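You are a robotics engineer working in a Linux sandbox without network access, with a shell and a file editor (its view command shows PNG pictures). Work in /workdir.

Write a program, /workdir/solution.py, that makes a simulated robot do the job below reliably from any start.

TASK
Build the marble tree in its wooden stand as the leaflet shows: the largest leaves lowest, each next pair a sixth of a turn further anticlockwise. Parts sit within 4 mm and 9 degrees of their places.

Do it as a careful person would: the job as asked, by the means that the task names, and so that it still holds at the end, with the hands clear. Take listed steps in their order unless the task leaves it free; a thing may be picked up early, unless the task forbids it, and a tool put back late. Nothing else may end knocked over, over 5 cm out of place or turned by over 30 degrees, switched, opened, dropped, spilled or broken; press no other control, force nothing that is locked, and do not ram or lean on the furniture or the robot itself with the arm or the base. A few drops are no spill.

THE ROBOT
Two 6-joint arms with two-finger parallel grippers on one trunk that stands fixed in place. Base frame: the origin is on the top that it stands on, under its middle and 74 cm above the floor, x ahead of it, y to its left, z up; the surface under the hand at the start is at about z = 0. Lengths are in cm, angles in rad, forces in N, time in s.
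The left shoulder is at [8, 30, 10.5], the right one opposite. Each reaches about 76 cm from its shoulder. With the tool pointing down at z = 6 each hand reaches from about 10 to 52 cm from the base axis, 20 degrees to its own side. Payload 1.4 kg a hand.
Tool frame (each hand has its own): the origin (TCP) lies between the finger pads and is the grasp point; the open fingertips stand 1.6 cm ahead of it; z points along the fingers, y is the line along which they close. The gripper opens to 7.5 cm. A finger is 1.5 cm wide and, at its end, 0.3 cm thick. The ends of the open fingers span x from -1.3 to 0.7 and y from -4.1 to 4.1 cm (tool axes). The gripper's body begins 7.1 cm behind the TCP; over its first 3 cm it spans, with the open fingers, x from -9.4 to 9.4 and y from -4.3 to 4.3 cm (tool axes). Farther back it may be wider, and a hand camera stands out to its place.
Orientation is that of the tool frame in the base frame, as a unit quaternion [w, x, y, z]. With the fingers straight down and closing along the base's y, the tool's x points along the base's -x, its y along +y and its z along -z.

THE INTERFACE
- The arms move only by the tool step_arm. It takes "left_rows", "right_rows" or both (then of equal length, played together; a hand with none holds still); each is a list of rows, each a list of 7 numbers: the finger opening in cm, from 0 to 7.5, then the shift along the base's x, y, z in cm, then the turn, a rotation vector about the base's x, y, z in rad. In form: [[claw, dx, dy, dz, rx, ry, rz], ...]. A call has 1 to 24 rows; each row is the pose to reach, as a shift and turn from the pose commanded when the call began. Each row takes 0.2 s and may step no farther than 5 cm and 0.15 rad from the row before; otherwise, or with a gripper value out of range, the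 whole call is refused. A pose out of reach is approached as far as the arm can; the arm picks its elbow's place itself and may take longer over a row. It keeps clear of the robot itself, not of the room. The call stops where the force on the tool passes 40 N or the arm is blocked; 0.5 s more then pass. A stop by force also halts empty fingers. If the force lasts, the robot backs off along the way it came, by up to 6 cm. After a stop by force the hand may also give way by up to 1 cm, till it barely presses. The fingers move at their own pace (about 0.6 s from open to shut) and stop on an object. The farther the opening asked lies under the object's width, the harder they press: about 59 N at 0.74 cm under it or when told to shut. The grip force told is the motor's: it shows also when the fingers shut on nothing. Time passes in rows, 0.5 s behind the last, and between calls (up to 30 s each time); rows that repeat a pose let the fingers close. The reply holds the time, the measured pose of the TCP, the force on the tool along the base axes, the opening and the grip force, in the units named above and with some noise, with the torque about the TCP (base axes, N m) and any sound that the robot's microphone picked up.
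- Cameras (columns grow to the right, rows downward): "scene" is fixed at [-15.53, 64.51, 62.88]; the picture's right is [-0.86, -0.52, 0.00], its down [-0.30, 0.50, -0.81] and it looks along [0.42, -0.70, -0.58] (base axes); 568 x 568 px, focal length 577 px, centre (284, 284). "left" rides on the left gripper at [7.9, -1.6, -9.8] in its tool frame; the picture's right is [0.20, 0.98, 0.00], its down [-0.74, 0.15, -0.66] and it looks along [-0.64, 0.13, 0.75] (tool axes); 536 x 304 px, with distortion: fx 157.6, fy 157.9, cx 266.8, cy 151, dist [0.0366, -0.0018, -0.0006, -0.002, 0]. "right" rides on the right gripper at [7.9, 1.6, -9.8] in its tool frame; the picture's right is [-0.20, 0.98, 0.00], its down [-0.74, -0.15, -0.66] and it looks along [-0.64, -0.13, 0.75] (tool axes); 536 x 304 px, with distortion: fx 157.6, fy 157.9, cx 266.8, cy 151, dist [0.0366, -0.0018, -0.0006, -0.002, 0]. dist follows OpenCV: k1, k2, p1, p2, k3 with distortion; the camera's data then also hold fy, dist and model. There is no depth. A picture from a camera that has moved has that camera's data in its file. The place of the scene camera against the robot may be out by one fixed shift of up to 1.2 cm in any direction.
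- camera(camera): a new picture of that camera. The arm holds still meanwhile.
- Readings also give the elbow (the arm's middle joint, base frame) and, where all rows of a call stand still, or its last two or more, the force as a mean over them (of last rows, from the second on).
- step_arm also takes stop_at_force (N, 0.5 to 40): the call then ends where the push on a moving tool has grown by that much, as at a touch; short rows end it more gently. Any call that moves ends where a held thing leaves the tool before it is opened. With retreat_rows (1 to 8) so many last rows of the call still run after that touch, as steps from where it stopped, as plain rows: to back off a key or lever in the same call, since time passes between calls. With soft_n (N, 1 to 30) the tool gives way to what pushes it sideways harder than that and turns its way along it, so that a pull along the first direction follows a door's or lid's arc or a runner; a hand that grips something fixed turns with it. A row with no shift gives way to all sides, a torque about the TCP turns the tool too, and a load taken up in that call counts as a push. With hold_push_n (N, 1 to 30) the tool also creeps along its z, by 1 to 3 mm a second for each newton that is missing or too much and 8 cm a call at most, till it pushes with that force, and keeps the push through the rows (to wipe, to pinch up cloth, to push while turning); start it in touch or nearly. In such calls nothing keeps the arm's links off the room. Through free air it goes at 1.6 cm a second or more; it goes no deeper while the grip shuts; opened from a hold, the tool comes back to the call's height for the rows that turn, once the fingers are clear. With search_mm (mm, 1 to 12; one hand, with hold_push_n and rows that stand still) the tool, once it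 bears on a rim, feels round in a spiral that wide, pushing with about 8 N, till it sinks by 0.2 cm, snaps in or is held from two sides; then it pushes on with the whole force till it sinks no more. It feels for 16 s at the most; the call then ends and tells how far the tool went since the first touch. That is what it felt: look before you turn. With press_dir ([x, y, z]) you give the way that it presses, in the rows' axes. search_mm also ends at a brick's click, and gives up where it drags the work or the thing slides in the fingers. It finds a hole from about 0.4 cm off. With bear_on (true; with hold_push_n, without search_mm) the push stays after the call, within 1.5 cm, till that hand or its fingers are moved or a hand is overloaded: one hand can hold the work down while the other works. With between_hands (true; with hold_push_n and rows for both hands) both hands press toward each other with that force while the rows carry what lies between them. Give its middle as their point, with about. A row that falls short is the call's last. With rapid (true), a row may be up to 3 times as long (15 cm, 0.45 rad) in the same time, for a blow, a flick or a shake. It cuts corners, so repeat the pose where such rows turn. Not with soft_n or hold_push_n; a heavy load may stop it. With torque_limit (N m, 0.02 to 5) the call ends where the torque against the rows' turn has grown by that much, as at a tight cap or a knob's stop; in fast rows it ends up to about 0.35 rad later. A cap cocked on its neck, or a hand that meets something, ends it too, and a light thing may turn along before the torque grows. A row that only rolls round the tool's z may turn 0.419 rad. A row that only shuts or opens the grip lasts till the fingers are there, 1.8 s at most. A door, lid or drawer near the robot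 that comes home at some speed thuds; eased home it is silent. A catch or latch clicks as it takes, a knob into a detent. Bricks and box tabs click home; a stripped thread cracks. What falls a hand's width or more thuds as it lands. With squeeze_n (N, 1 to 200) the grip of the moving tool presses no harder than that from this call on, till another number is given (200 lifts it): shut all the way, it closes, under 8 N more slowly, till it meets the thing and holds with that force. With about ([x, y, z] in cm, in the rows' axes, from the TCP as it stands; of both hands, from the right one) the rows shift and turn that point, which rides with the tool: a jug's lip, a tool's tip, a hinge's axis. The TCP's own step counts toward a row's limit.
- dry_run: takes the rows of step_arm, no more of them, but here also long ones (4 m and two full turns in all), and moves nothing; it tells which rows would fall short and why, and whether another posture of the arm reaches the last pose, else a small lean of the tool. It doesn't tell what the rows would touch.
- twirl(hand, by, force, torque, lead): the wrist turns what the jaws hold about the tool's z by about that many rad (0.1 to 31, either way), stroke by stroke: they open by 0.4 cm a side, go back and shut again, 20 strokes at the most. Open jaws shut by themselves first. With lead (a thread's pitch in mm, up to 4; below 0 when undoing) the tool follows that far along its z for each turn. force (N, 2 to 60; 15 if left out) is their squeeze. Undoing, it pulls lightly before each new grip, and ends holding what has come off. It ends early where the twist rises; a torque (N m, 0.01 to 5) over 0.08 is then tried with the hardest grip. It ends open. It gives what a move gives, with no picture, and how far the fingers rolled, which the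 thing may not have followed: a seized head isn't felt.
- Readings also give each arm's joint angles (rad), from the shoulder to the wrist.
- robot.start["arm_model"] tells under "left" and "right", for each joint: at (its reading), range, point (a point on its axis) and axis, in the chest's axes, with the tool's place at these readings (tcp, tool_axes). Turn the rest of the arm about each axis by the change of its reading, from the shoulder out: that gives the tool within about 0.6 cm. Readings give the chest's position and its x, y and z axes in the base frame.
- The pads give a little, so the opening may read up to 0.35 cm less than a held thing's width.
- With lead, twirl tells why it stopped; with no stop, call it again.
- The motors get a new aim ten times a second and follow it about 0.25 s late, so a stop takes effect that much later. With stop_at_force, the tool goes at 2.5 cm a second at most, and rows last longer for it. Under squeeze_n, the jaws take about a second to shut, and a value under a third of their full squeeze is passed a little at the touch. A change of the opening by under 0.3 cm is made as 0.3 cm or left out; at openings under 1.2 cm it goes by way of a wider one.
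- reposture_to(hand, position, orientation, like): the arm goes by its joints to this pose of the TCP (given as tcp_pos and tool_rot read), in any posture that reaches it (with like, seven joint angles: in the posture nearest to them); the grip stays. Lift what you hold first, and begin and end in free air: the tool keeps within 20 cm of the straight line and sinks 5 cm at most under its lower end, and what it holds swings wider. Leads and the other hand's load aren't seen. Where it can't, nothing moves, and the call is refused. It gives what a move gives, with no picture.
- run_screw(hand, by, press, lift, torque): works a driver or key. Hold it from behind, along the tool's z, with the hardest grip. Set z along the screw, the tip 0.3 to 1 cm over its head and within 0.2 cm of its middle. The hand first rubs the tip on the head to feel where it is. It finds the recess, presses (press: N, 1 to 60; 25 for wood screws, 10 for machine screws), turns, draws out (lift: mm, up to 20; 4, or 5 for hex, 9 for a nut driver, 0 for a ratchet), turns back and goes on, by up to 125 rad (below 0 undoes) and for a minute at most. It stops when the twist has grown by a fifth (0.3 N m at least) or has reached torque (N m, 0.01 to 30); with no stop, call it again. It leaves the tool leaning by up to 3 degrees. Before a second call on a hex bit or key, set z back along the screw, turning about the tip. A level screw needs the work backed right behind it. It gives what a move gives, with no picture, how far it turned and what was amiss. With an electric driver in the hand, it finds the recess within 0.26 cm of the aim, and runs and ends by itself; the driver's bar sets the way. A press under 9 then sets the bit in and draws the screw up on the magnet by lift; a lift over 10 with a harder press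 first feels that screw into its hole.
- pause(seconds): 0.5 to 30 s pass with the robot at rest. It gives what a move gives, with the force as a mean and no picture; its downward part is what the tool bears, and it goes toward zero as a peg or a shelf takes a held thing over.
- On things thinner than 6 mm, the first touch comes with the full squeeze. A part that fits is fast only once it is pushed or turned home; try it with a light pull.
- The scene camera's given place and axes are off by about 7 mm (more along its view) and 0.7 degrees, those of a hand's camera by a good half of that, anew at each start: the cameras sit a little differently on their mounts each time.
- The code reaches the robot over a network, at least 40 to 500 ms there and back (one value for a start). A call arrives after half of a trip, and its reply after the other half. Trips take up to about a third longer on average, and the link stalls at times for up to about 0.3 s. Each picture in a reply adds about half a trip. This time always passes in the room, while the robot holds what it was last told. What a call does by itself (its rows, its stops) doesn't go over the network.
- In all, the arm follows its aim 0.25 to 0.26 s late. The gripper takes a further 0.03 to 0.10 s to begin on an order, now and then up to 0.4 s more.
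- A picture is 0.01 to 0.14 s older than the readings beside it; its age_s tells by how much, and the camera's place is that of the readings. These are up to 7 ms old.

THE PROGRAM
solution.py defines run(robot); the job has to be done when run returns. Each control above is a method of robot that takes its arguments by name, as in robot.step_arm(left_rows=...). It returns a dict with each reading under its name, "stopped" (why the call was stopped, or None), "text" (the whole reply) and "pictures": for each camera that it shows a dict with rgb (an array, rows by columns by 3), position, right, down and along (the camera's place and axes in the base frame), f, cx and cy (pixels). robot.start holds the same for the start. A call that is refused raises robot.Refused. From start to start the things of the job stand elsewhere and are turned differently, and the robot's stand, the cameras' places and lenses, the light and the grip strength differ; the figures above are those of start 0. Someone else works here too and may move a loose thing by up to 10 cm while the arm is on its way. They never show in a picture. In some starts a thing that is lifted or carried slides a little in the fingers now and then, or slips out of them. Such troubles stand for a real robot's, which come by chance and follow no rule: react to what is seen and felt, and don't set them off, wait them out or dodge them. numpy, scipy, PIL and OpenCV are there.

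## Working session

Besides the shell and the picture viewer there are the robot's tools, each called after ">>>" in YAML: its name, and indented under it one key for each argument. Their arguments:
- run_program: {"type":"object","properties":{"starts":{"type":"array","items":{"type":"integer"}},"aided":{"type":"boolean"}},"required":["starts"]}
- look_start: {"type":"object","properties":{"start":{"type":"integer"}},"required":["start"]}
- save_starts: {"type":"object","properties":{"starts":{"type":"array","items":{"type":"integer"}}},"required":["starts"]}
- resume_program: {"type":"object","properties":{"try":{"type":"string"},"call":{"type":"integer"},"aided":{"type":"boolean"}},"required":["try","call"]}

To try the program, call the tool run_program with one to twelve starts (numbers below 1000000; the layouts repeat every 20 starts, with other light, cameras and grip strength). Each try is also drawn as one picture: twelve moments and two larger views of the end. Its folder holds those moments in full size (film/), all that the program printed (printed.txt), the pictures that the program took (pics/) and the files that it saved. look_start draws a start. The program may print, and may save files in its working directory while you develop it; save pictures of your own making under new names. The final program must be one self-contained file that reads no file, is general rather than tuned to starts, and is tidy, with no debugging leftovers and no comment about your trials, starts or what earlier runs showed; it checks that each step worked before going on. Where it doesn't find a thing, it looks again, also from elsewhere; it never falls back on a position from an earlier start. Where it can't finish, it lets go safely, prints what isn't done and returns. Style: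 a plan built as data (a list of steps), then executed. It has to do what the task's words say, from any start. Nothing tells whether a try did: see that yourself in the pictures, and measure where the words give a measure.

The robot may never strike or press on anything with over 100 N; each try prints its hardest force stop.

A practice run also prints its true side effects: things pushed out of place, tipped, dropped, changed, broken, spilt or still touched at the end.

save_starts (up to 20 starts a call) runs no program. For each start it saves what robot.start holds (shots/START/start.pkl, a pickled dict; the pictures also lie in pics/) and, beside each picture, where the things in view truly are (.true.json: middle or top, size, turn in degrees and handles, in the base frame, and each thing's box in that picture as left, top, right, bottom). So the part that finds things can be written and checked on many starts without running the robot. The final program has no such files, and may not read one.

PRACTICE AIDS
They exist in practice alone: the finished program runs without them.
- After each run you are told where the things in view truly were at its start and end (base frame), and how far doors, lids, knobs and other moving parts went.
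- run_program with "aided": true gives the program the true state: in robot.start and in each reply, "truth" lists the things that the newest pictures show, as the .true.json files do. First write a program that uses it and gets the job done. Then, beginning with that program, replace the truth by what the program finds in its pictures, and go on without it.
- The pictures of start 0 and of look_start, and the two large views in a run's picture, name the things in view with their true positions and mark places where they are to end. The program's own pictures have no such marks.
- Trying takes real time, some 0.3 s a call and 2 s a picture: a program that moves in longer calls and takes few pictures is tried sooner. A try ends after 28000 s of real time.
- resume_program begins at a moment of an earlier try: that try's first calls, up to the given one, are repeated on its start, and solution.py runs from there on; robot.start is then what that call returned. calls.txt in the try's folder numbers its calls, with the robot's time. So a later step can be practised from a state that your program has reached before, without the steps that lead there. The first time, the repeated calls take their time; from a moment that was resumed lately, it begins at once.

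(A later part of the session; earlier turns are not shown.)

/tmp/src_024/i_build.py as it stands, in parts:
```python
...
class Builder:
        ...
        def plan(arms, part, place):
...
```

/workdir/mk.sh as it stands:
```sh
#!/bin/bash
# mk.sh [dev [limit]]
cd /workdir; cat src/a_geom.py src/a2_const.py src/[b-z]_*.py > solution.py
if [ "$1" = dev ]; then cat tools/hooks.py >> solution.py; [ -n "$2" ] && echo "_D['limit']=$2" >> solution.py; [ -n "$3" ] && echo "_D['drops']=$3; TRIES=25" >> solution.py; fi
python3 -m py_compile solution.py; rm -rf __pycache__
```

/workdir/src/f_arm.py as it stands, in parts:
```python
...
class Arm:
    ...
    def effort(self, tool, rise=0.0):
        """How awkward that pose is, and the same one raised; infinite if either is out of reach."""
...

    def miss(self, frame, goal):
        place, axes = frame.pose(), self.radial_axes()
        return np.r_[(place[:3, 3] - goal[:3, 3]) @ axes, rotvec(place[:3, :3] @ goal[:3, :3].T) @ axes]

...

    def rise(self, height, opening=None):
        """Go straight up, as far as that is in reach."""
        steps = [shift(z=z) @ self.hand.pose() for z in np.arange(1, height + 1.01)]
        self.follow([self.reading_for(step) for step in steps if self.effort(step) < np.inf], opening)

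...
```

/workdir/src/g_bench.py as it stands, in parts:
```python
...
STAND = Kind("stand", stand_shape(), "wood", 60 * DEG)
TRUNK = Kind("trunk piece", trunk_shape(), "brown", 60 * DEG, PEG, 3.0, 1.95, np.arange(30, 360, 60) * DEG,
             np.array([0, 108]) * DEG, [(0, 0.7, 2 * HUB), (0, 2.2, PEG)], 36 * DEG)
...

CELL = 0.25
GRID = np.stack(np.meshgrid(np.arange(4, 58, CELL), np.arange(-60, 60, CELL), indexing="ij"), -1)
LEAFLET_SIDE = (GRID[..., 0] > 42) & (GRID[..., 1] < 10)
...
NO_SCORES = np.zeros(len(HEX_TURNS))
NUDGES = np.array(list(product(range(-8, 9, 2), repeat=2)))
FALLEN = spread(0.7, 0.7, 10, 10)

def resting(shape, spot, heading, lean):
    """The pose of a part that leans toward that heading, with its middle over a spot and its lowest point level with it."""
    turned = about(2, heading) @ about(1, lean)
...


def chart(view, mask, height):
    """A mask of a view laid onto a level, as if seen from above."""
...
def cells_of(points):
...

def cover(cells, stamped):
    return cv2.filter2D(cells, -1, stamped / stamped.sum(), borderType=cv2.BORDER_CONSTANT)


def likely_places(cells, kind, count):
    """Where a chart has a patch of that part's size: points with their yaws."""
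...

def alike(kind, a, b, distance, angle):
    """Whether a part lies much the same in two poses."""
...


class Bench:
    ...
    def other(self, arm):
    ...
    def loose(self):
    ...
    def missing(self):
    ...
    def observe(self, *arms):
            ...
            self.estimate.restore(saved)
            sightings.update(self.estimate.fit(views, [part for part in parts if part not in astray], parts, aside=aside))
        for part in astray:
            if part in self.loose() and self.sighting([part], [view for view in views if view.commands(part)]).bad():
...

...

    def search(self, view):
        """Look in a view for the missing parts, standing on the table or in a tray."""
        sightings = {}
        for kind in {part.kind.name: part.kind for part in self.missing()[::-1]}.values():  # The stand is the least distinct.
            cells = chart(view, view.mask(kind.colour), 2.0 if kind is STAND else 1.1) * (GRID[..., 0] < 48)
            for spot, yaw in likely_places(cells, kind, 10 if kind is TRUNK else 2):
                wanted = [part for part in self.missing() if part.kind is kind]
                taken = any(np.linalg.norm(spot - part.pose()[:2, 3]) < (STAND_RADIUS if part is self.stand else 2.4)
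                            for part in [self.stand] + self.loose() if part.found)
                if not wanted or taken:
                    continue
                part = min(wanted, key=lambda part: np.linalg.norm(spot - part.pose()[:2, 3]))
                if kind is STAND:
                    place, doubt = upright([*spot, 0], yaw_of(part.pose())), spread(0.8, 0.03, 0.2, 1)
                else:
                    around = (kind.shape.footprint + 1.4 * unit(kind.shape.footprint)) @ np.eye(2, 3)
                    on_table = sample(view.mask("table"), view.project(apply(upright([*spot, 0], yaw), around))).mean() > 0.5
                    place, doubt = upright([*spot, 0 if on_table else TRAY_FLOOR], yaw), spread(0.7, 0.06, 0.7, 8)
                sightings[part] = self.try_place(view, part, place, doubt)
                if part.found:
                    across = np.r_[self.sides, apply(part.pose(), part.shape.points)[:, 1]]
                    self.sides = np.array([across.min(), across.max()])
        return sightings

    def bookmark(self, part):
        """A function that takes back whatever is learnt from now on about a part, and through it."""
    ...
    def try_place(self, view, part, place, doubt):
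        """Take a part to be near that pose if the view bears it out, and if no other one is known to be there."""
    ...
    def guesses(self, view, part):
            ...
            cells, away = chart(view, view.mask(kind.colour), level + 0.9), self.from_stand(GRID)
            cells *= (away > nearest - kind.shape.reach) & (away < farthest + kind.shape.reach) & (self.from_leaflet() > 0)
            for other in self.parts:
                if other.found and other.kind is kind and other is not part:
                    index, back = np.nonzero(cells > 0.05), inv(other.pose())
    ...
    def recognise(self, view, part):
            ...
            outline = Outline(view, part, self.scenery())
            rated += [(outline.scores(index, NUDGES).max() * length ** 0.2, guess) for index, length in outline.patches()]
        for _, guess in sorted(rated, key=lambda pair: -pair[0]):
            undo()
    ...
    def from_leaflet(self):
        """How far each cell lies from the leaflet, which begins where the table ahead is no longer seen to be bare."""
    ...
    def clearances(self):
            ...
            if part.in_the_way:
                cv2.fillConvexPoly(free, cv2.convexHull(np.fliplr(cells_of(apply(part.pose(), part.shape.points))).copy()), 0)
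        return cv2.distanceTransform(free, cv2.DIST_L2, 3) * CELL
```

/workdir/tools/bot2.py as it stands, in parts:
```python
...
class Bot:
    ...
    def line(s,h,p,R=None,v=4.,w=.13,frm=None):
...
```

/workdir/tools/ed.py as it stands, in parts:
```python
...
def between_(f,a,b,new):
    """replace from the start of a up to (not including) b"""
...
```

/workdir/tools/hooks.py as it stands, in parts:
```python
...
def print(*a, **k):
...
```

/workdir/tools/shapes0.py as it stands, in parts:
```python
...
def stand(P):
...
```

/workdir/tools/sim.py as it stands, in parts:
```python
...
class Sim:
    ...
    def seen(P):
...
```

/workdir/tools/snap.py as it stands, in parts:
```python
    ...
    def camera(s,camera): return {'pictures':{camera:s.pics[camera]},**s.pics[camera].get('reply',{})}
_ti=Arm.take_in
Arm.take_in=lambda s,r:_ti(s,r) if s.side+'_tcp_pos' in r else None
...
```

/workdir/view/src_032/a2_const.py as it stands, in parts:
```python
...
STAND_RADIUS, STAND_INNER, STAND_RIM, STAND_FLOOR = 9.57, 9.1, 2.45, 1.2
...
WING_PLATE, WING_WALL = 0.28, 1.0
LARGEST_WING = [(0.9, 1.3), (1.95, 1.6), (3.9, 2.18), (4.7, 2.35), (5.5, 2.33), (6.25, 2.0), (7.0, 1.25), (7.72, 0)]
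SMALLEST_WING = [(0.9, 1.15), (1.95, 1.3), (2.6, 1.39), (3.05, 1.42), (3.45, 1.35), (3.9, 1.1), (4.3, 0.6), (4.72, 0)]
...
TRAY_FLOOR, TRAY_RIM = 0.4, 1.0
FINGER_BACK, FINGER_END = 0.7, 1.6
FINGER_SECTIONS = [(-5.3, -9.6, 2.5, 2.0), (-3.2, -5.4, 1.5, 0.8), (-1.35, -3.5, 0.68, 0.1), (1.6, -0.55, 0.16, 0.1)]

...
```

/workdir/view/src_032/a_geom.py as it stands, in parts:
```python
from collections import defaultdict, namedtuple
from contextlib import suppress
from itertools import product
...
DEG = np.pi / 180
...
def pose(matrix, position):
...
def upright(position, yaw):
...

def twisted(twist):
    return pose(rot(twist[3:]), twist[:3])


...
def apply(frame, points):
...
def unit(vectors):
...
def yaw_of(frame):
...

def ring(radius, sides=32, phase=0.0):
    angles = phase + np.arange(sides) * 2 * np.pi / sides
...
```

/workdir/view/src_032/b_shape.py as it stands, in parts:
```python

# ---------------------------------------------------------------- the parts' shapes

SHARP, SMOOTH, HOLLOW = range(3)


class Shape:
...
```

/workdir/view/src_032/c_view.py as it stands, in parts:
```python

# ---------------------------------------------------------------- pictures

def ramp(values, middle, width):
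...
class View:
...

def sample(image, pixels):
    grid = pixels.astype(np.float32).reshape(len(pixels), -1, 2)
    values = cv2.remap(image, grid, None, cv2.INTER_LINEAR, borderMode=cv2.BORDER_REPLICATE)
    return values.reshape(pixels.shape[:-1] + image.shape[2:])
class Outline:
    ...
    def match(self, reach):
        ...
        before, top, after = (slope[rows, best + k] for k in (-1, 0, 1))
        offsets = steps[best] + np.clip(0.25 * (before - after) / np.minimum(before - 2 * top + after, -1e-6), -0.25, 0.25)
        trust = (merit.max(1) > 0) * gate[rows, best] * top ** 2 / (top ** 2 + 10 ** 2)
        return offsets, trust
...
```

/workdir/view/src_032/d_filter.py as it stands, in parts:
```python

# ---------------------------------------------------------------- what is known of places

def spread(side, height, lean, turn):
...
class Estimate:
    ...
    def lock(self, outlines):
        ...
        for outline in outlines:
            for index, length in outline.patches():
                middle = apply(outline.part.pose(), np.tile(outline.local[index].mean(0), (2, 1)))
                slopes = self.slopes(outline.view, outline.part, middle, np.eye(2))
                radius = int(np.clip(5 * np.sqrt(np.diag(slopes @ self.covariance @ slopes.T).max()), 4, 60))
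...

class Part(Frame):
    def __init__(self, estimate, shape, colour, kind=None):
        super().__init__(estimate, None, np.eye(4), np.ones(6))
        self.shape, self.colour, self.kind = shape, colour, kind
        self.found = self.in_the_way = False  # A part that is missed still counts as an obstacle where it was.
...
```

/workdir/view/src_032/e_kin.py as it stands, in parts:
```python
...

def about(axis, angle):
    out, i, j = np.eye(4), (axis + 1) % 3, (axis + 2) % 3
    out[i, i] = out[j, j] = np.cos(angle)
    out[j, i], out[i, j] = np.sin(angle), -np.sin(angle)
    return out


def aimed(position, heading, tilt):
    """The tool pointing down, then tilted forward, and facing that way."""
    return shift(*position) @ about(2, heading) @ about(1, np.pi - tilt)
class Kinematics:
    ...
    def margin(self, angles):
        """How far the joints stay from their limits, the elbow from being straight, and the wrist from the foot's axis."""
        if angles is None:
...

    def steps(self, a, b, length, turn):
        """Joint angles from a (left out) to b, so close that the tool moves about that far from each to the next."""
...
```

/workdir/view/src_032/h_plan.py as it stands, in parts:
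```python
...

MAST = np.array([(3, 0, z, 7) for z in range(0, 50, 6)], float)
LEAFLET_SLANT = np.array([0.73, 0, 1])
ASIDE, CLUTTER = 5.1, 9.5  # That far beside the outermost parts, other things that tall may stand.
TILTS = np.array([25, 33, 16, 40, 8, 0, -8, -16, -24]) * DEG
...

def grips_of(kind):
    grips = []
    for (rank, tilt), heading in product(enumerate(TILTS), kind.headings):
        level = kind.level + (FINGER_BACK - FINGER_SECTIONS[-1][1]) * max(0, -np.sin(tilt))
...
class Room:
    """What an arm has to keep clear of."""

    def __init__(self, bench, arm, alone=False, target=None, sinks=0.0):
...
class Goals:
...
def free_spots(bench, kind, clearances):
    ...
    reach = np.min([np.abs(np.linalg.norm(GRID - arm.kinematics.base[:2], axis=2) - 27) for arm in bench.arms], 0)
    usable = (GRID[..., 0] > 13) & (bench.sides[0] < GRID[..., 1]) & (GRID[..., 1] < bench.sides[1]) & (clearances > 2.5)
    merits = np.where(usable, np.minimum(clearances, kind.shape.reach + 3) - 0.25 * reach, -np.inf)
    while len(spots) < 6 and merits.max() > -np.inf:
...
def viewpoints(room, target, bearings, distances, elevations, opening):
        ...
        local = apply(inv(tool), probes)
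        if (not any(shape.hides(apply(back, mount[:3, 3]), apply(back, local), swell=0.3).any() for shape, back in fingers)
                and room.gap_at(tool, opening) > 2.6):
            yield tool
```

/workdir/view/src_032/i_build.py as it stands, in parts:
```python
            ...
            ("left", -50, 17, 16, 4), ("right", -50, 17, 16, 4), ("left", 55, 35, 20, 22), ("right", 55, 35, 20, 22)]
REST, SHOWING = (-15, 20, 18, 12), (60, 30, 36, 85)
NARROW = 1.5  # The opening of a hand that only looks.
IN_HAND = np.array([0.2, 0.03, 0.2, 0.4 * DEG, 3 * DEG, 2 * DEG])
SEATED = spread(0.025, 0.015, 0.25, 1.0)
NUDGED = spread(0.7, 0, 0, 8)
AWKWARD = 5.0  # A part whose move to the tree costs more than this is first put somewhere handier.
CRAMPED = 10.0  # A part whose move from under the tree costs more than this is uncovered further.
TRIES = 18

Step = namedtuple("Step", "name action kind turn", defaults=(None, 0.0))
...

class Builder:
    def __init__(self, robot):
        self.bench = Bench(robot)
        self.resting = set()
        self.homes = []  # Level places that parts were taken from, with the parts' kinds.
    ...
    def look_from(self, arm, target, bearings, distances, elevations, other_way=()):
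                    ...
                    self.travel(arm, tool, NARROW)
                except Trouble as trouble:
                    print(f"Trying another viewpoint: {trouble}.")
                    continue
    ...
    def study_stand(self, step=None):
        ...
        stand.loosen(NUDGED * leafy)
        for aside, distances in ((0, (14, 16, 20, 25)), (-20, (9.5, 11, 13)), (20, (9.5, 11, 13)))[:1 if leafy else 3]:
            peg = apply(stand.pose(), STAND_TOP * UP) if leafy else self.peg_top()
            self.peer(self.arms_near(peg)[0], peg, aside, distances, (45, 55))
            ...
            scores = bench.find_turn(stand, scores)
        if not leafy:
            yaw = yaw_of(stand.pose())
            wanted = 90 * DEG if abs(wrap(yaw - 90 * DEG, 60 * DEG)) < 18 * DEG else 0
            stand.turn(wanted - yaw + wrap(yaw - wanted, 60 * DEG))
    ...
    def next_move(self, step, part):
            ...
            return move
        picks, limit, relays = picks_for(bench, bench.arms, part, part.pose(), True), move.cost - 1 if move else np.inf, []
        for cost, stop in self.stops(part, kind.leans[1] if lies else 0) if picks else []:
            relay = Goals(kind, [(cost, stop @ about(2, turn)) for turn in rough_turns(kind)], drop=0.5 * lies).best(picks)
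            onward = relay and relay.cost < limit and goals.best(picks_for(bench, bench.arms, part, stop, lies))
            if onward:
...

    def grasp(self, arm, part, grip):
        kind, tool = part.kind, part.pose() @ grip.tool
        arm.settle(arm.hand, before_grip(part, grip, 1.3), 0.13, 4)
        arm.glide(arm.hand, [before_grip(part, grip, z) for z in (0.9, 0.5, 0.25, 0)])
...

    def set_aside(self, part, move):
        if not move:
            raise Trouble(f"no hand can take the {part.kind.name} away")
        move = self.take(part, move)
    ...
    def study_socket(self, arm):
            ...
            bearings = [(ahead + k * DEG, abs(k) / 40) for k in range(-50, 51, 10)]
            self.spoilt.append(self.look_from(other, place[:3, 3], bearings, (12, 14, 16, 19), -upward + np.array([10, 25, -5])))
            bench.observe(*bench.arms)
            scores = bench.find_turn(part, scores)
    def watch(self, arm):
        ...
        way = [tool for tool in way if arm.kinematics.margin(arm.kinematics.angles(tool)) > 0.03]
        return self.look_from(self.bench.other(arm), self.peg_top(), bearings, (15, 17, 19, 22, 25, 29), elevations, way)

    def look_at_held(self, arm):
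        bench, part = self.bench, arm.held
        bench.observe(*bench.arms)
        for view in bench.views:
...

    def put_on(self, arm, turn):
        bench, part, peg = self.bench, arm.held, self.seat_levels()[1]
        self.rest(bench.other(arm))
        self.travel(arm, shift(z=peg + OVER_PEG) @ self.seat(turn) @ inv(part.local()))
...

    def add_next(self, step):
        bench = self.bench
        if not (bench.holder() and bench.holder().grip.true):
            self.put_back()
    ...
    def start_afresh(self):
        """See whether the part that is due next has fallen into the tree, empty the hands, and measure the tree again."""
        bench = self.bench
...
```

```bash
cd /workdir; tools/edit.sh <<'E'
sub('a_geom.py', '''from collections import defaultdict, namedtuple
''', '''"""Builds the marble tree: six trunk pieces and six pairs of leaves in turn on the stand's peg, and the bud on top.

The parts are found in the hand cameras' pictures by their colours and measured by fitting their edges. One Kalman
filter holds where the parts, the hands and the cameras truly are. One hand carries a part over the peg while the
other hand's camera watches from the side. The job itself is the list PLAN at the end of the file.

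Lengths are in cm and poses are 4 x 4 matrices in the base frame, unless said otherwise.
"""
from collections import defaultdict, namedtuple
''')
sub('a_geom.py', '''def twisted(twist):
''', '''def twisted(twist):
    """The pose for a shift and a rotation vector."""
''')
sub('a_geom.py', '''def ring(radius''', '''def about(axis, angle):
    """A turn about the x, y or z axis (0, 1 or 2)."""
    out, i, j = np.eye(4), (axis + 1) % 3, (axis + 2) % 3
    out[i, i] = out[j, j] = np.cos(angle)
    out[j, i], out[i, j] = np.sin(angle), -np.sin(angle)
    return out


def ring(radius''')
between_('e_kin.py', 'def about(axis', 'def aimed(', '')
sub('a2_const.py', '''LARGEST_WING =''', '''# Half a leaf's outline as (length, half width), the bud's as (radius, height).
LARGEST_WING =''')
sub('a2_const.py', '''FINGER_BACK, FINGER_END = 0.7, 1.6
''', '''
# A finger in the tool's axes; its sections are (z, x of the front edge, thickness at the back and at the front).
FINGER_BACK, FINGER_END = 0.7, 1.6
''')
sub('b_shape.py', '''# ---------------------------------------------------------------- the parts' shapes

SHARP, SMOOTH, HOLLOW = range(3)
''', '''
# ---------------------------------------------------------------- the parts' shapes

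SHARP, SMOOTH, HOLLOW = range(3)  # An edge shows while either of its faces does, just one of them, or both.
''')
sub('c_view.py', '''# ---------------------------------------------------------------- pictures''', '''
# ---------------------------------------------------------------- pictures''')
sub('d_filter.py', '''# ---------------------------------------------------------------- what is known''', '''
# ---------------------------------------------------------------- what is known''')
sub('c_view.py', '''        offsets = steps[best] + np.clip(0.25 * (before - after) / np.minimum(before - 2 * top + after, -1e-6), -0.25, 0.25)
''', '''        bend = np.minimum(before - 2 * top + after, -1e-6)
        offsets = steps[best] + np.clip(0.25 * (before - after) / bend, -0.25, 0.25)
''')
sub('c_view.py', '''def sample(image, pixels):
''', '''def sample(image, pixels):
    """An image's values at these points, which may lie between its pixels."""
''')
sub('d_filter.py', '''class Part(Frame):
''', '''class Part(Frame):
    """A thing with a shape that can be seen: a part of the kit, or a finger."""

''')
between_('e_kin.py', '''        """How far the joints stay''', '    def steps(', '''        """How far the joints are from their limits, the elbow from straight, and the wrist from the foot's axis."""
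        if angles is None:
            return -1.0
        out = self.links[1][0] + np.sin(np.cumsum((angles + self.zeros)[1:4])) @ [link[2] for link in self.links[2:5]]
        return min(*(angles - self.low), *(self.high - angles), angles[2] + self.zeros[2] - 0.35, out / 20 - 0.15)

''')
sub('f_arm.py', '''    def miss(self, frame, goal):
''', '''    def miss(self, frame, goal):
        """How far the hand, or the part in it, is from a pose: outward, sideways and upward, and about these axes."""
''')
sub('f_arm.py', '''    def rise(self, height, opening=None):''', '''    def rise(self, height):''')
sub('f_arm.py', '''for step in steps if self.effort(step) < np.inf], opening)''', '''for step in steps if self.effort(step) < np.inf])''')
sub('g_bench.py', '''    """The pose of a part that leans toward that heading, with its middle over a spot and its lowest point level with it."""''',
 '''    """The pose of a part that rests on a spot's level, with its middle over the spot, and leans toward a heading."""''')
sub('g_bench.py', '''CELL = 0.25
''', '''# The table is charted in square cells. The leaflet stands somewhere ahead and to the right.
CELL = 0.25
''')
sub('g_bench.py', '''NUDGES = np.array(list(product(range(-8, 9, 2), repeat=2)))
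''', '''PIXEL_SHIFTS = np.array(list(product(range(-8, 9, 2), repeat=2)))
''')
sub('g_bench.py', '''            sightings.update(self.estimate.fit(views, [part for part in parts if part not in astray], parts, aside=aside))
''', '''            in_place = [part for part in parts if part not in astray]
            sightings.update(self.estimate.fit(views, in_place, parts, aside=aside))
''')
between_('g_bench.py', '    def search(self, view):', '    def bookmark(', '''    def search(self, view):
        """Look in a view for the missing parts, standing on the table or in a tray; the pale stand comes last."""
        sightings = {}
        for kind in {part.kind.name: part.kind for part in self.missing()[::-1]}.values():
            cells = chart(view, view.mask(kind.colour), 2.0 if kind is STAND else 1.1) * (GRID[..., 0] < 48)
            for spot, yaw in likely_places(cells, kind, 10 if kind is TRUNK else 2):
                wanted = [part for part in self.missing() if part.kind is kind]
                taken = any(np.linalg.norm(spot - part.pose()[:2, 3]) < (STAND_RADIUS if part is self.stand else 2.4)
                            for part in [self.stand] + self.loose() if part.found)
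                if not wanted or taken:
                    continue
                part = min(wanted, key=lambda part: np.linalg.norm(spot - part.pose()[:2, 3]))
                if kind is STAND:
                    place, doubt = upright([*spot, 0], yaw_of(part.pose())), spread(0.8, 0.03, 0.2, 1)
                else:
                    place, doubt = upright([*spot, floor_under(view, kind, spot, yaw)], yaw), spread(0.7, 0.06, 0.7, 8)
                sightings[part] = self.try_place(view, part, place, doubt)
                if part.found:
                    across = np.r_[self.sides, apply(part.pose(), part.shape.points)[:, 1]]
                    self.sides = np.array([across.min(), across.max()])
        return sightings

''')
sub('g_bench.py', '''def alike(kind, a, b''', '''def floor_under(view, kind, spot, yaw):
    """The level that a part stands on: the table's if that shows around it, else a tray's."""
    around = (kind.shape.footprint + 1.4 * unit(kind.shape.footprint)) @ np.eye(2, 3)
    pixels = view.project(apply(upright([*spot, 0], yaw), around))
    return 0 if sample(view.mask("table"), pixels).mean() > 0.5 else TRAY_FLOOR


def alike(kind, a, b''')
sub('g_bench.py', '''            cells *= (away > nearest - kind.shape.reach) & (away < farthest + kind.shape.reach) & (self.from_leaflet() > 0)
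''', '''            cells *= (away > nearest - kind.shape.reach) & (away < farthest + kind.shape.reach)
            cells *= self.from_leaflet() > 0
''')
sub('g_bench.py', '''            rated += [(outline.scores(index, NUDGES).max() * length ** 0.2, guess) for index, length in outline.patches()]
''', '''            for index, length in outline.patches():
                rated.append((outline.scores(index, PIXEL_SHIFTS).max() * length ** 0.2, guess))
''')
sub('g_bench.py', '''                cv2.fillConvexPoly(free, cv2.convexHull(np.fliplr(cells_of(apply(part.pose(), part.shape.points))).copy()), 0)
''', '''                cells = cells_of(apply(part.pose(), part.shape.points))
                cv2.fillConvexPoly(free, cv2.convexHull(np.fliplr(cells).copy()), 0)
''')
sub('g_bench.py', '''def cover(cells, stamped):
''', '''def cover(cells, stamped):
    """For each cell of a chart, how well a stamp laid on it is filled."""
''')
sub('h_plan.py', '''    usable = (GRID[..., 0] > 13) & (bench.sides[0] < GRID[..., 1]) & (GRID[..., 1] < bench.sides[1]) & (clearances > 2.5)
''', '''    x, y = np.moveaxis(GRID, -1, 0)
    usable = (x > 13) & (bench.sides[0] < y) & (y < bench.sides[1]) & (clearances > 2.5)
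''')
sub('h_plan.py', '''        if (not any(shape.hides(apply(back, mount[:3, 3]), apply(back, local), swell=0.3).any() for shape, back in fingers)
                and room.gap_at(tool, opening) > 2.6):
''', '''        hidden = any(shape.hides(apply(back, mount[:3, 3]), apply(back, local), swell=0.3).any()
                     for shape, back in fingers)
        if not hidden and room.gap_at(tool, opening) > 2.6:
''')
sub('h_plan.py', '''MAST = np.array([(3, 0, z, 7) for z in range(0, 50, 6)], float)
LEAFLET_SLANT = np.array([0.73, 0, 1])
''', '''MAST = np.array([(3, 0, z, 7) for z in range(0, 50, 6)], float)  # Balls that cover the robot's body.
LEAFLET_SLANT = np.array([0.73, 0, 1])  # The leaflet leans back along this line.
''')
sub('h_plan.py', '''def grips_of(kind):
''', '''def grips_of(kind):
    """The true grips on a part that stands, and the rough ones on a part that lies any way."""
''')
sub('h_plan.py', '''    """What an arm has to keep clear of."""
''', '''    """What an arm has to keep clear of: the parts, the furniture and, unless it is alone, the other arm.

    Of a target that is to be gripped only the walls count. The other arm may be about to sink by some way.
    """
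''')
sub('i_build.py', '''        picks, limit, relays = picks_for(bench, bench.arms, part, part.pose(), True), move.cost - 1 if move else np.inf, []
''', '''        picks = picks_for(bench, bench.arms, part, part.pose(), True)
        limit, relays = move.cost - 1 if move else np.inf, []
''')
sub('i_build.py', '''            relay = Goals(kind, [(cost, stop @ about(2, turn)) for turn in rough_turns(kind)], drop=0.5 * lies).best(picks)
''', '''            options = [(cost, stop @ about(2, turn)) for turn in rough_turns(kind)]
            relay = Goals(kind, options, drop=0.5 * lies).best(picks)
''')
sub('i_build.py', '''            self.spoilt.append(self.look_from(other, place[:3, 3], bearings, (12, 14, 16, 19), -upward + np.array([10, 25, -5])))
''', '''            elevations = np.array([10, 25, -5]) - upward
            self.spoilt.append(self.look_from(other, place[:3, 3], bearings, (12, 14, 16, 19), elevations))
''')
sub('i_build.py', '''        return self.look_from(self.bench.other(arm), self.peg_top(), bearings, (15, 17, 19, 22, 25, 29), elevations, way)
''', '''        distances = (15, 17, 19, 22, 25, 29)
        return self.look_from(self.bench.other(arm), self.peg_top(), bearings, distances, elevations, way)
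''')
sub('i_build.py', '''        """See whether the part that is due next has fallen into the tree, empty the hands, and measure the tree again."""''',
 '''        """See whether the part that is due has fallen into the tree, empty the hands, and measure the tree again."""''')
sub('i_build.py', '''REST, SHOWING = (-15, 20, 18, 12), (60, 30, 36, 85)
''', '''REST, SHOWING = (-15, 20, 18, 12), (60, 30, 36, 85)  # Where a hand waits, and where it holds a part up to be seen.
''')
sub('i_build.py', '''IN_HAND = np.array([0.2, 0.03, 0.2, 0.4 * DEG, 3 * DEG, 2 * DEG])
''', '''# How unsure a part's pose is in the fingers and on a peg, and the stand's after a hand has been at the tree.
IN_HAND = np.array([0.2, 0.03, 0.2, 0.4 * DEG, 3 * DEG, 2 * DEG])
''')
sub('i_build.py', '''CRAMPED = 10.0  # A part whose move from under the tree costs more than this is uncovered further.
TRIES = 18
''', '''CRAMPED = 10.0  # The same for a fallen part; if it lies under the tree, it is uncovered further.
TRIES = 18  # So often a step is tried.
''')
sub('i_build.py', '''class Builder:
    def __init__''', '''class Builder:
    """Carries out the steps of the plan."""

    def __init__''')
sub('i_build.py', '''            except Trouble as trouble:
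                print(f"Trouble: {trouble}.")''', '''            except (Trouble, self.bench.robot.Refused) as trouble:
                print(f"Trouble: {trouble}.")''')
sub('i_build.py', '''    def grasp(self, arm, part, grip):
''', '''    def grasp(self, arm, part, grip):
        """Come down to a grip and shut the fingers; their opening tells whether they have the part."""
''')
sub('i_build.py', '''    def put_on(self, arm, turn):
''', '''    def put_on(self, arm, turn):
        """Put the part in the hand onto the peg, let go, and look whether it sits."""
''')
sub('i_build.py', '''    def look_at_held(self, arm):
''', '''    def look_at_held(self, arm):
        """Measure the part in the hand against the tree, with both cameras."""
''')
sub('i_build.py', '''    def add_next(self, step):
''', '''    def add_next(self, step):
        """Fetch a step's part, unless a hand has it already, and put it on top of the tree."""
''')
sub('i_build.py', '''    def set_aside(self, part, move):
''', '''    def set_aside(self, part, move):
        """Carry out a move that takes a part out of the way."""
''')
sub('i_build.py', '''        if not leafy:
            yaw = yaw_of(stand.pose())
''', '''        if not leafy:  # The lowest leaves are to lie across the table or along it, as near as the peg allows.
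            yaw = yaw_of(stand.pose())
''')
sub('i_build.py', '''        for aside, distances in ((0, (14, 16, 20, 25)), (-20, (9.5, 11, 13)), (20, (9.5, 11, 13)))[:1 if leafy else 3]:
''', '''        close_ups = [] if leafy else [(aside, (9.5, 11, 13)) for aside in (-20, 20)]
        for aside, distances in [(0, (14, 16, 20, 25))] + close_ups:
''')
E
./mk.sh; awk 'length>120{print FILENAME":"FNR": "$0}' solution.py; python3 - <<'E'
import re
s=open('/workdir/solution.py').read()
for m in re.finditer(r'(\n+)# -{20,} (.*)',s): print(len(m[1]),m[2])
print(len(s.split('\n')), repr(s[-60:]), len(re.findall(r'\n{4,}',s)))
E
```

```text
3 geometry
3 the kit (cm)
3 the parts' shapes
3 pictures
4 what is known of places
3 the arms' kinematics
4 moving an arm
3 finding the parts and keeping track of them
3 planning grips and ways
3 building
2085 '        return\n    print("Done: the marble tree is built.")\n' 2
```

```bash
cd /workdir; export OMP_NUM_THREADS=1 OPENBLAS_NUM_THREADS=1; python3 - <<'E'
import glob,re
fs=['src/a_geom.py','src/a2_const.py']+sorted(glob.glob('src/[b-z]_*.py'))
for i,f in enumerate(fs):
    s=open(f).read().strip('\n')+'\n'
    open(f,'w').write(s if i==0 else '\n\n'+s)
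E
./mk.sh; python3 -c "
import re;s=open('/workdir/solution.py').read();print(len(re.findall(r'\n{4,}',s)),len(s.split(chr(10))))"; (timeout 200 python3 tools/sim.py 5 > view/s_a.txt 2>&1 &); timeout 200 python3 tools/sim.py 14; sleep 8; cat view/s_a.txt; sed -i 's/^_ti=Arm.take_in/_ti=Arm.take_in; Bench.read_arms=lambda s:None/' tools/snap.py; ./mk.sh dev; rm -rf view/src_033; cp -r src view/src_033
```

```text
0 2083
14 picks 14 calls 234 rows 1826 cpu 38 [234]Done: the marble tree is built.
5 picks 14 calls 238 rows 1820 cpu 44 [107]Trying another viewpoint: there is no free way. [238]Done: the marble tree is built.
```

```bash
cd /workdir; ./mk.sh dev 4
```

```text
(no output)
```

>>> run_program:
  starts: [124]
  aided: true

```text
start 124: the program ran to its end; ended at 144 s after 87 calls; force stops 0; side effects: none; picture: runs/033_start124/film.png
truly, at the start (base frame, cm): tree stand middle [28.8, -7.7, 1.4], turned -179.0 degrees; trunk piece middle [21.5, -30.3, 2.3], turned -74.0 degrees; purple leaf pair middle [30.4, 13.4, 1.0], turned -90.0 degrees; trunk piece middle [22.7, -36.4, 2.3], turned -93.0 degrees; blue leaf pair middle [22.1, 25.8, 1.0], turned -83.0 degrees; trunk piece middle [23.8, -42.5, 2.3], turned -57.0 degrees; green leaf pair middle [37.5, 27.1, 1.0], turned -92.0 degrees; trunk piece middle [27.6, -29.2, 2.3], turned -70.0 degrees; yellow leaf pair middle [38.1, 11.9, 1.0], turned -81.0 degrees; trunk piece middle [28.8, -35.3, 2.3], turned -85.0 degrees; orange leaf pair middle [22.8, 10.6, 1.0], turned -94.0 degrees; trunk piece middle [29.9, -41.4, 2.3], turned -62.0 degrees; red leaf pair middle [29.7, 28.6, 1.0], turned -79.0 degrees; pink bud middle [34.9, -34.1, 2.5], turned -69.0 degrees;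 marble tree leaflet middle [55.0, -24.8, 13.3], turned -87.0 degrees; trunk tray middle [28.8, -35.3, 0.5], turned -79.0 degrees
truly, at the end (base frame, cm): tree stand middle [28.8, -7.7, 1.4], turned -179.0 degrees; trunk piece middle [21.5, -30.3, 2.3], turned -74.0 degrees; purple leaf pair middle [28.8, -7.7, 3.6], turned -179.0 degrees; trunk piece middle [28.8, -7.7, 3.5], turned 0.0 degrees; blue leaf pair middle [22.1, 25.8, 1.0], turned -83.0 degrees; trunk piece middle [23.8, -42.5, 2.3], turned -57.0 degrees; trunk piece middle [27.6, -29.2, 2.3], turned -70.0 degrees; yellow leaf pair middle [38.1, 11.9, 1.0], turned -81.0 degrees; trunk piece middle [28.8, -35.3, 2.3], turned -85.0 degrees; orange leaf pair middle [22.8, 10.6, 1.0], turned -94.0 degrees; trunk piece middle [29.9, -41.4, 2.3], turned -62.0 degrees; red leaf pair middle [29.7, 28.5, 1.0], turned -79.0 degrees; pink bud middle [34.9, -34.1, 2.5], turned -69.0 degrees; trunk tray middle [28.8, -35.3, 0.5], turned -79.0 degrees; leaf tray middle [30.1, 19.4, 0.5], turned -87.0 degrees; shirt basket middle [36.5, -60.5, 4.5], turned 180.0 degrees
Done: the marble tree is built.
```

```bash
cd /workdir; awk '/== put on trunk piece 1/,/== clear/' runs/033_start124/debug.txt | cut -c1-140 | grep -a -v '^  look'; ls runs/033_start124/pics | wc -l; python3 tools/q9.py 033
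```

```text
== put on trunk piece 1 call18 t=24.1 real=27
  move right cost 0.73 true w1.2 at [ 22.81 -36.46   0.4 ] lean 0 (tilt 25 side 0 head 32) to [29.05 -7.53  1.61] lean 0 (tilt 25 side 0 hea
      ABS [  0.02  -0.07  -0.03 -21.57   0.08   0.  ]
    turn trunk piece 9 [ 0.02 -0.06 -0.03  0.06  0.18  0.  ]
    settle call23 miss [ 0.06  0.02 -0.09] [-0.13 -0.35 -0.2 ] lead [ 0.   0.  -0.4] F [-0.2, 0.6, 0.7] w 3.06
      ABS [-0.1  -0.07 -0.03 -0.27  0.16  0.  ]
    turn trunk piece 26 [-0.1  -0.07 -0.03 -1.83  0.17  0.  ]
    settle call26 miss [ 0.04 -0.04 -0.  ] [-0.1  -0.31  0.02] lead [-0.03 -0.01 -0.35] F [1.4, 0.1, 0.5] w 3.06
    grasp call27 miss [ 0.08 -0.06 -0.04] [-0.23 -0.26  0.1 ] lead [-0.05  0.01 -0.35] F [-0.2, 0.0, 1.0] w 3.06
    settle call33 miss [0.06 0.1  0.14] [-0.09 -0.27 -0.18] lead [-0.05  0.01 -0.35] F [-0.9, -0.1, 1.2] w 1.11
      REL [-0.02 -0.01  0.05 -0.88] lean [0.1 1. ] host [0.07 0.04 0.  ]
    settle call37 miss [0.03 0.14 0.02] [ 0.13 -0.39 -0.27] lead [-0.08 -0.04 -0.42] F [-0.3, 0.2, -0.1] w 1.11
    settle call38 miss [ 0.02 -0.16  0.02] [ 0.01 -0.34 -0.3 ] lead [-0.09 -0.11 -0.43] F [0.7, 0.2, 0.6] w 1.11
    settle call39 miss [-0.02  0.07 -0.02] [ 0.13 -0.39 -0.27] lead [-0.1   0.05 -0.44] F [-0.1, 0.3, 0.0] w 1.11
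    settle call40 miss [-0.03  0.01 -0.06] [ 0.13 -0.4  -0.27] lead [-0.1   0.01 -0.44] F [0.2, 0.2, 0.9] w 1.11
      REL [-0.02 -0.01 -0.04 -0.33] lean [0.31 1.  ] host [0.14 0.03 0.  ]
    line_up call43 miss [-0.01  0.02 -0.09] [ 0.22 -0.2  -0.33] lead [-0.08  0.01 -0.41] F [0.2, 0.2, 0.9] w 1.11
    go call44 miss [-0.01  0.02 -0.04] [-0.08 -0.16 -0.18] lead [-0.08  0.01 -0.41] F [-1.2, -0.4, 3.2] w 1.11
    go call45 miss [-0.   -0.02 -0.05] [-0.08 -0.17 -0.18] lead [-0.08  0.01 -0.41] F [-0.9, -0.4, 4.6] w 1.11
      REL [-0.04 -0.03 -0.09 -0.2 ] lean [0.28 0.  ] host [0.01 0.06 0.  ]
== put on the purple leaves call50 t=76.6 real=86
  move left cost 0.69 true w2.8 at [30.39 13.61  0.38] lean 1 (tilt 25 side 0 head -1) to [28.86 -7.49  3.01] lean 0 (tilt 25 side 0 head -8
      ABS [-0.06  0.34 -0.02 -0.33  0.54  0.  ]
    settle call55 miss [-0.02  0.04 -0.01] [-0.33 -0.04 -0.25] lead [ 0.   0.  -0.4] F [0.0, 0.7, 0.7] w 3.84
      ABS [-0.06  0.27 -0.03 -0.37  0.56  0.  ]
    settle call58 miss [-0.03 -0.1   0.05] [-0.17 -0.2  -0.19] lead [ 0.01 -0.02 -0.39] F [-1.0, 0.9, 0.5] w 3.84
    grasp call59 miss [ 0.19 -0.01  0.15] [-0.27 -0.31 -0.11] lead [ 0.02  0.03 -0.42] F [-0.1, 0.9, 2.0] w 3.84
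    grasp call60 miss [ 0.19 -0.02  0.13] [-0.2  -0.39 -0.1 ] lead [ 0.02  0.03 -0.42] F [-0.2, 0.0, 3.9] w 3.84
    settle call66 miss [0.13 0.2  0.19] [-0.02 -0.43  0.03] lead [ 0.02  0.03 -0.42] F [-0.1, -1.0, 1.0] w 2.64
      REL [-0.02  0.07  0.03  0.31] lean [0.3 1. ] host [0.04 0.14 0.  ]
    settle call70 miss [-0.04 -0.08 -0.35] [0.17 0.03 0.03] lead [-0.04 -0.16 -0.61] F [1.6, -0.1, 1.4] w 2.64
    settle call71 miss [-0.09 -0.01 -0.08] [0.14 0.14 0.01] lead [-0.02 -0.12 -0.26] F [0.9, -0.7, 0.1] w 2.64
    settle call72 miss [-0.03 -0.06  0.02] [0.11 0.13 0.09] lead [ 0.03 -0.12 -0.22] F [-0.3, 0.5, 1.0] w 2.64
    settle call73 miss [ 0.01 -0.09  0.05] [0.15 0.13 0.02] lead [ 0.04 -0.09 -0.23] F [0.7, 0.4, -0.1] w 2.64
    settle call74 miss [ 0.02  0.05 -0.03] [0.15 0.04 0.03] lead [ 0.04 -0.04 -0.26] F [0.1, -0.8, 0.5] w 2.64
      REL [-0.08  0.1   0.05  0.17] lean [0.32 1.  ] host [0.07 0.13 0.  ]
    line_up call77 miss [ 0.01  0.02 -0.05] [0.19 0.04 0.  ] lead [ 0.03 -0.07 -0.24] F [0.1, -0.8, 0.5] w 2.64
    go call78 miss [0.   0.01 1.48] [ 0.13 -0.22 -0.05] lead [ 0.03 -0.07 -0.24] F [-0.5, -0.3, -0.4] w 2.64
    go call79 miss [-0.06  0.01  0.22] [ 0.18 -0.08  0.11] lead [ 0.03 -0.07 -0.24] F [0.8, -0.2, 0.1] w 2.64
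    go call80 miss [-0.08  0.05 -0.03] [ 0.31 -0.34 -0.34] lead [ 0.03 -0.07 -0.24] F [0.9, 0.4, 1.9] w 2.64
      REL [-0.04 -0.01  0.04 -1.26] lean [0.18 0.  ] host [0.81 0.1  0.  ]
== clear the hands call85 t=134.1 real=173
48
start124 ('l', 'idle', False) 7 [-0.05 -0.08 -0.03  0.1  -0.04 -0.06] [0.02 0.05 0.02 0.05 0.04 0.06]
start124 ('l', 'idle', True) 2 [-0.08 -0.14 -0.01  0.19  0.03 -0.06] [0.01 0.   0.01 0.04 0.04 0.02]
start124 ('r', 'idle', False) 10 [ 0.02 -0.06  0.02  0.02 -0.09 -0.  ] [0.06 0.04 0.02 0.08 0.06 0.04]
start124 ('r', 'idle', True) 2 [-0.04 -0.05  0.05 -0.01 -0.08 -0.  ] [0.01 0.01 0.01 0.08 0.03 0.04]
[] [ 7.96 -1.58 -9.79] [ 7.84  1.77 -9.72] [-34.37 -27.9   74.8 ]
```

```bash
cd /workdir; ./mk.sh dev
```

```text
(no output)
```

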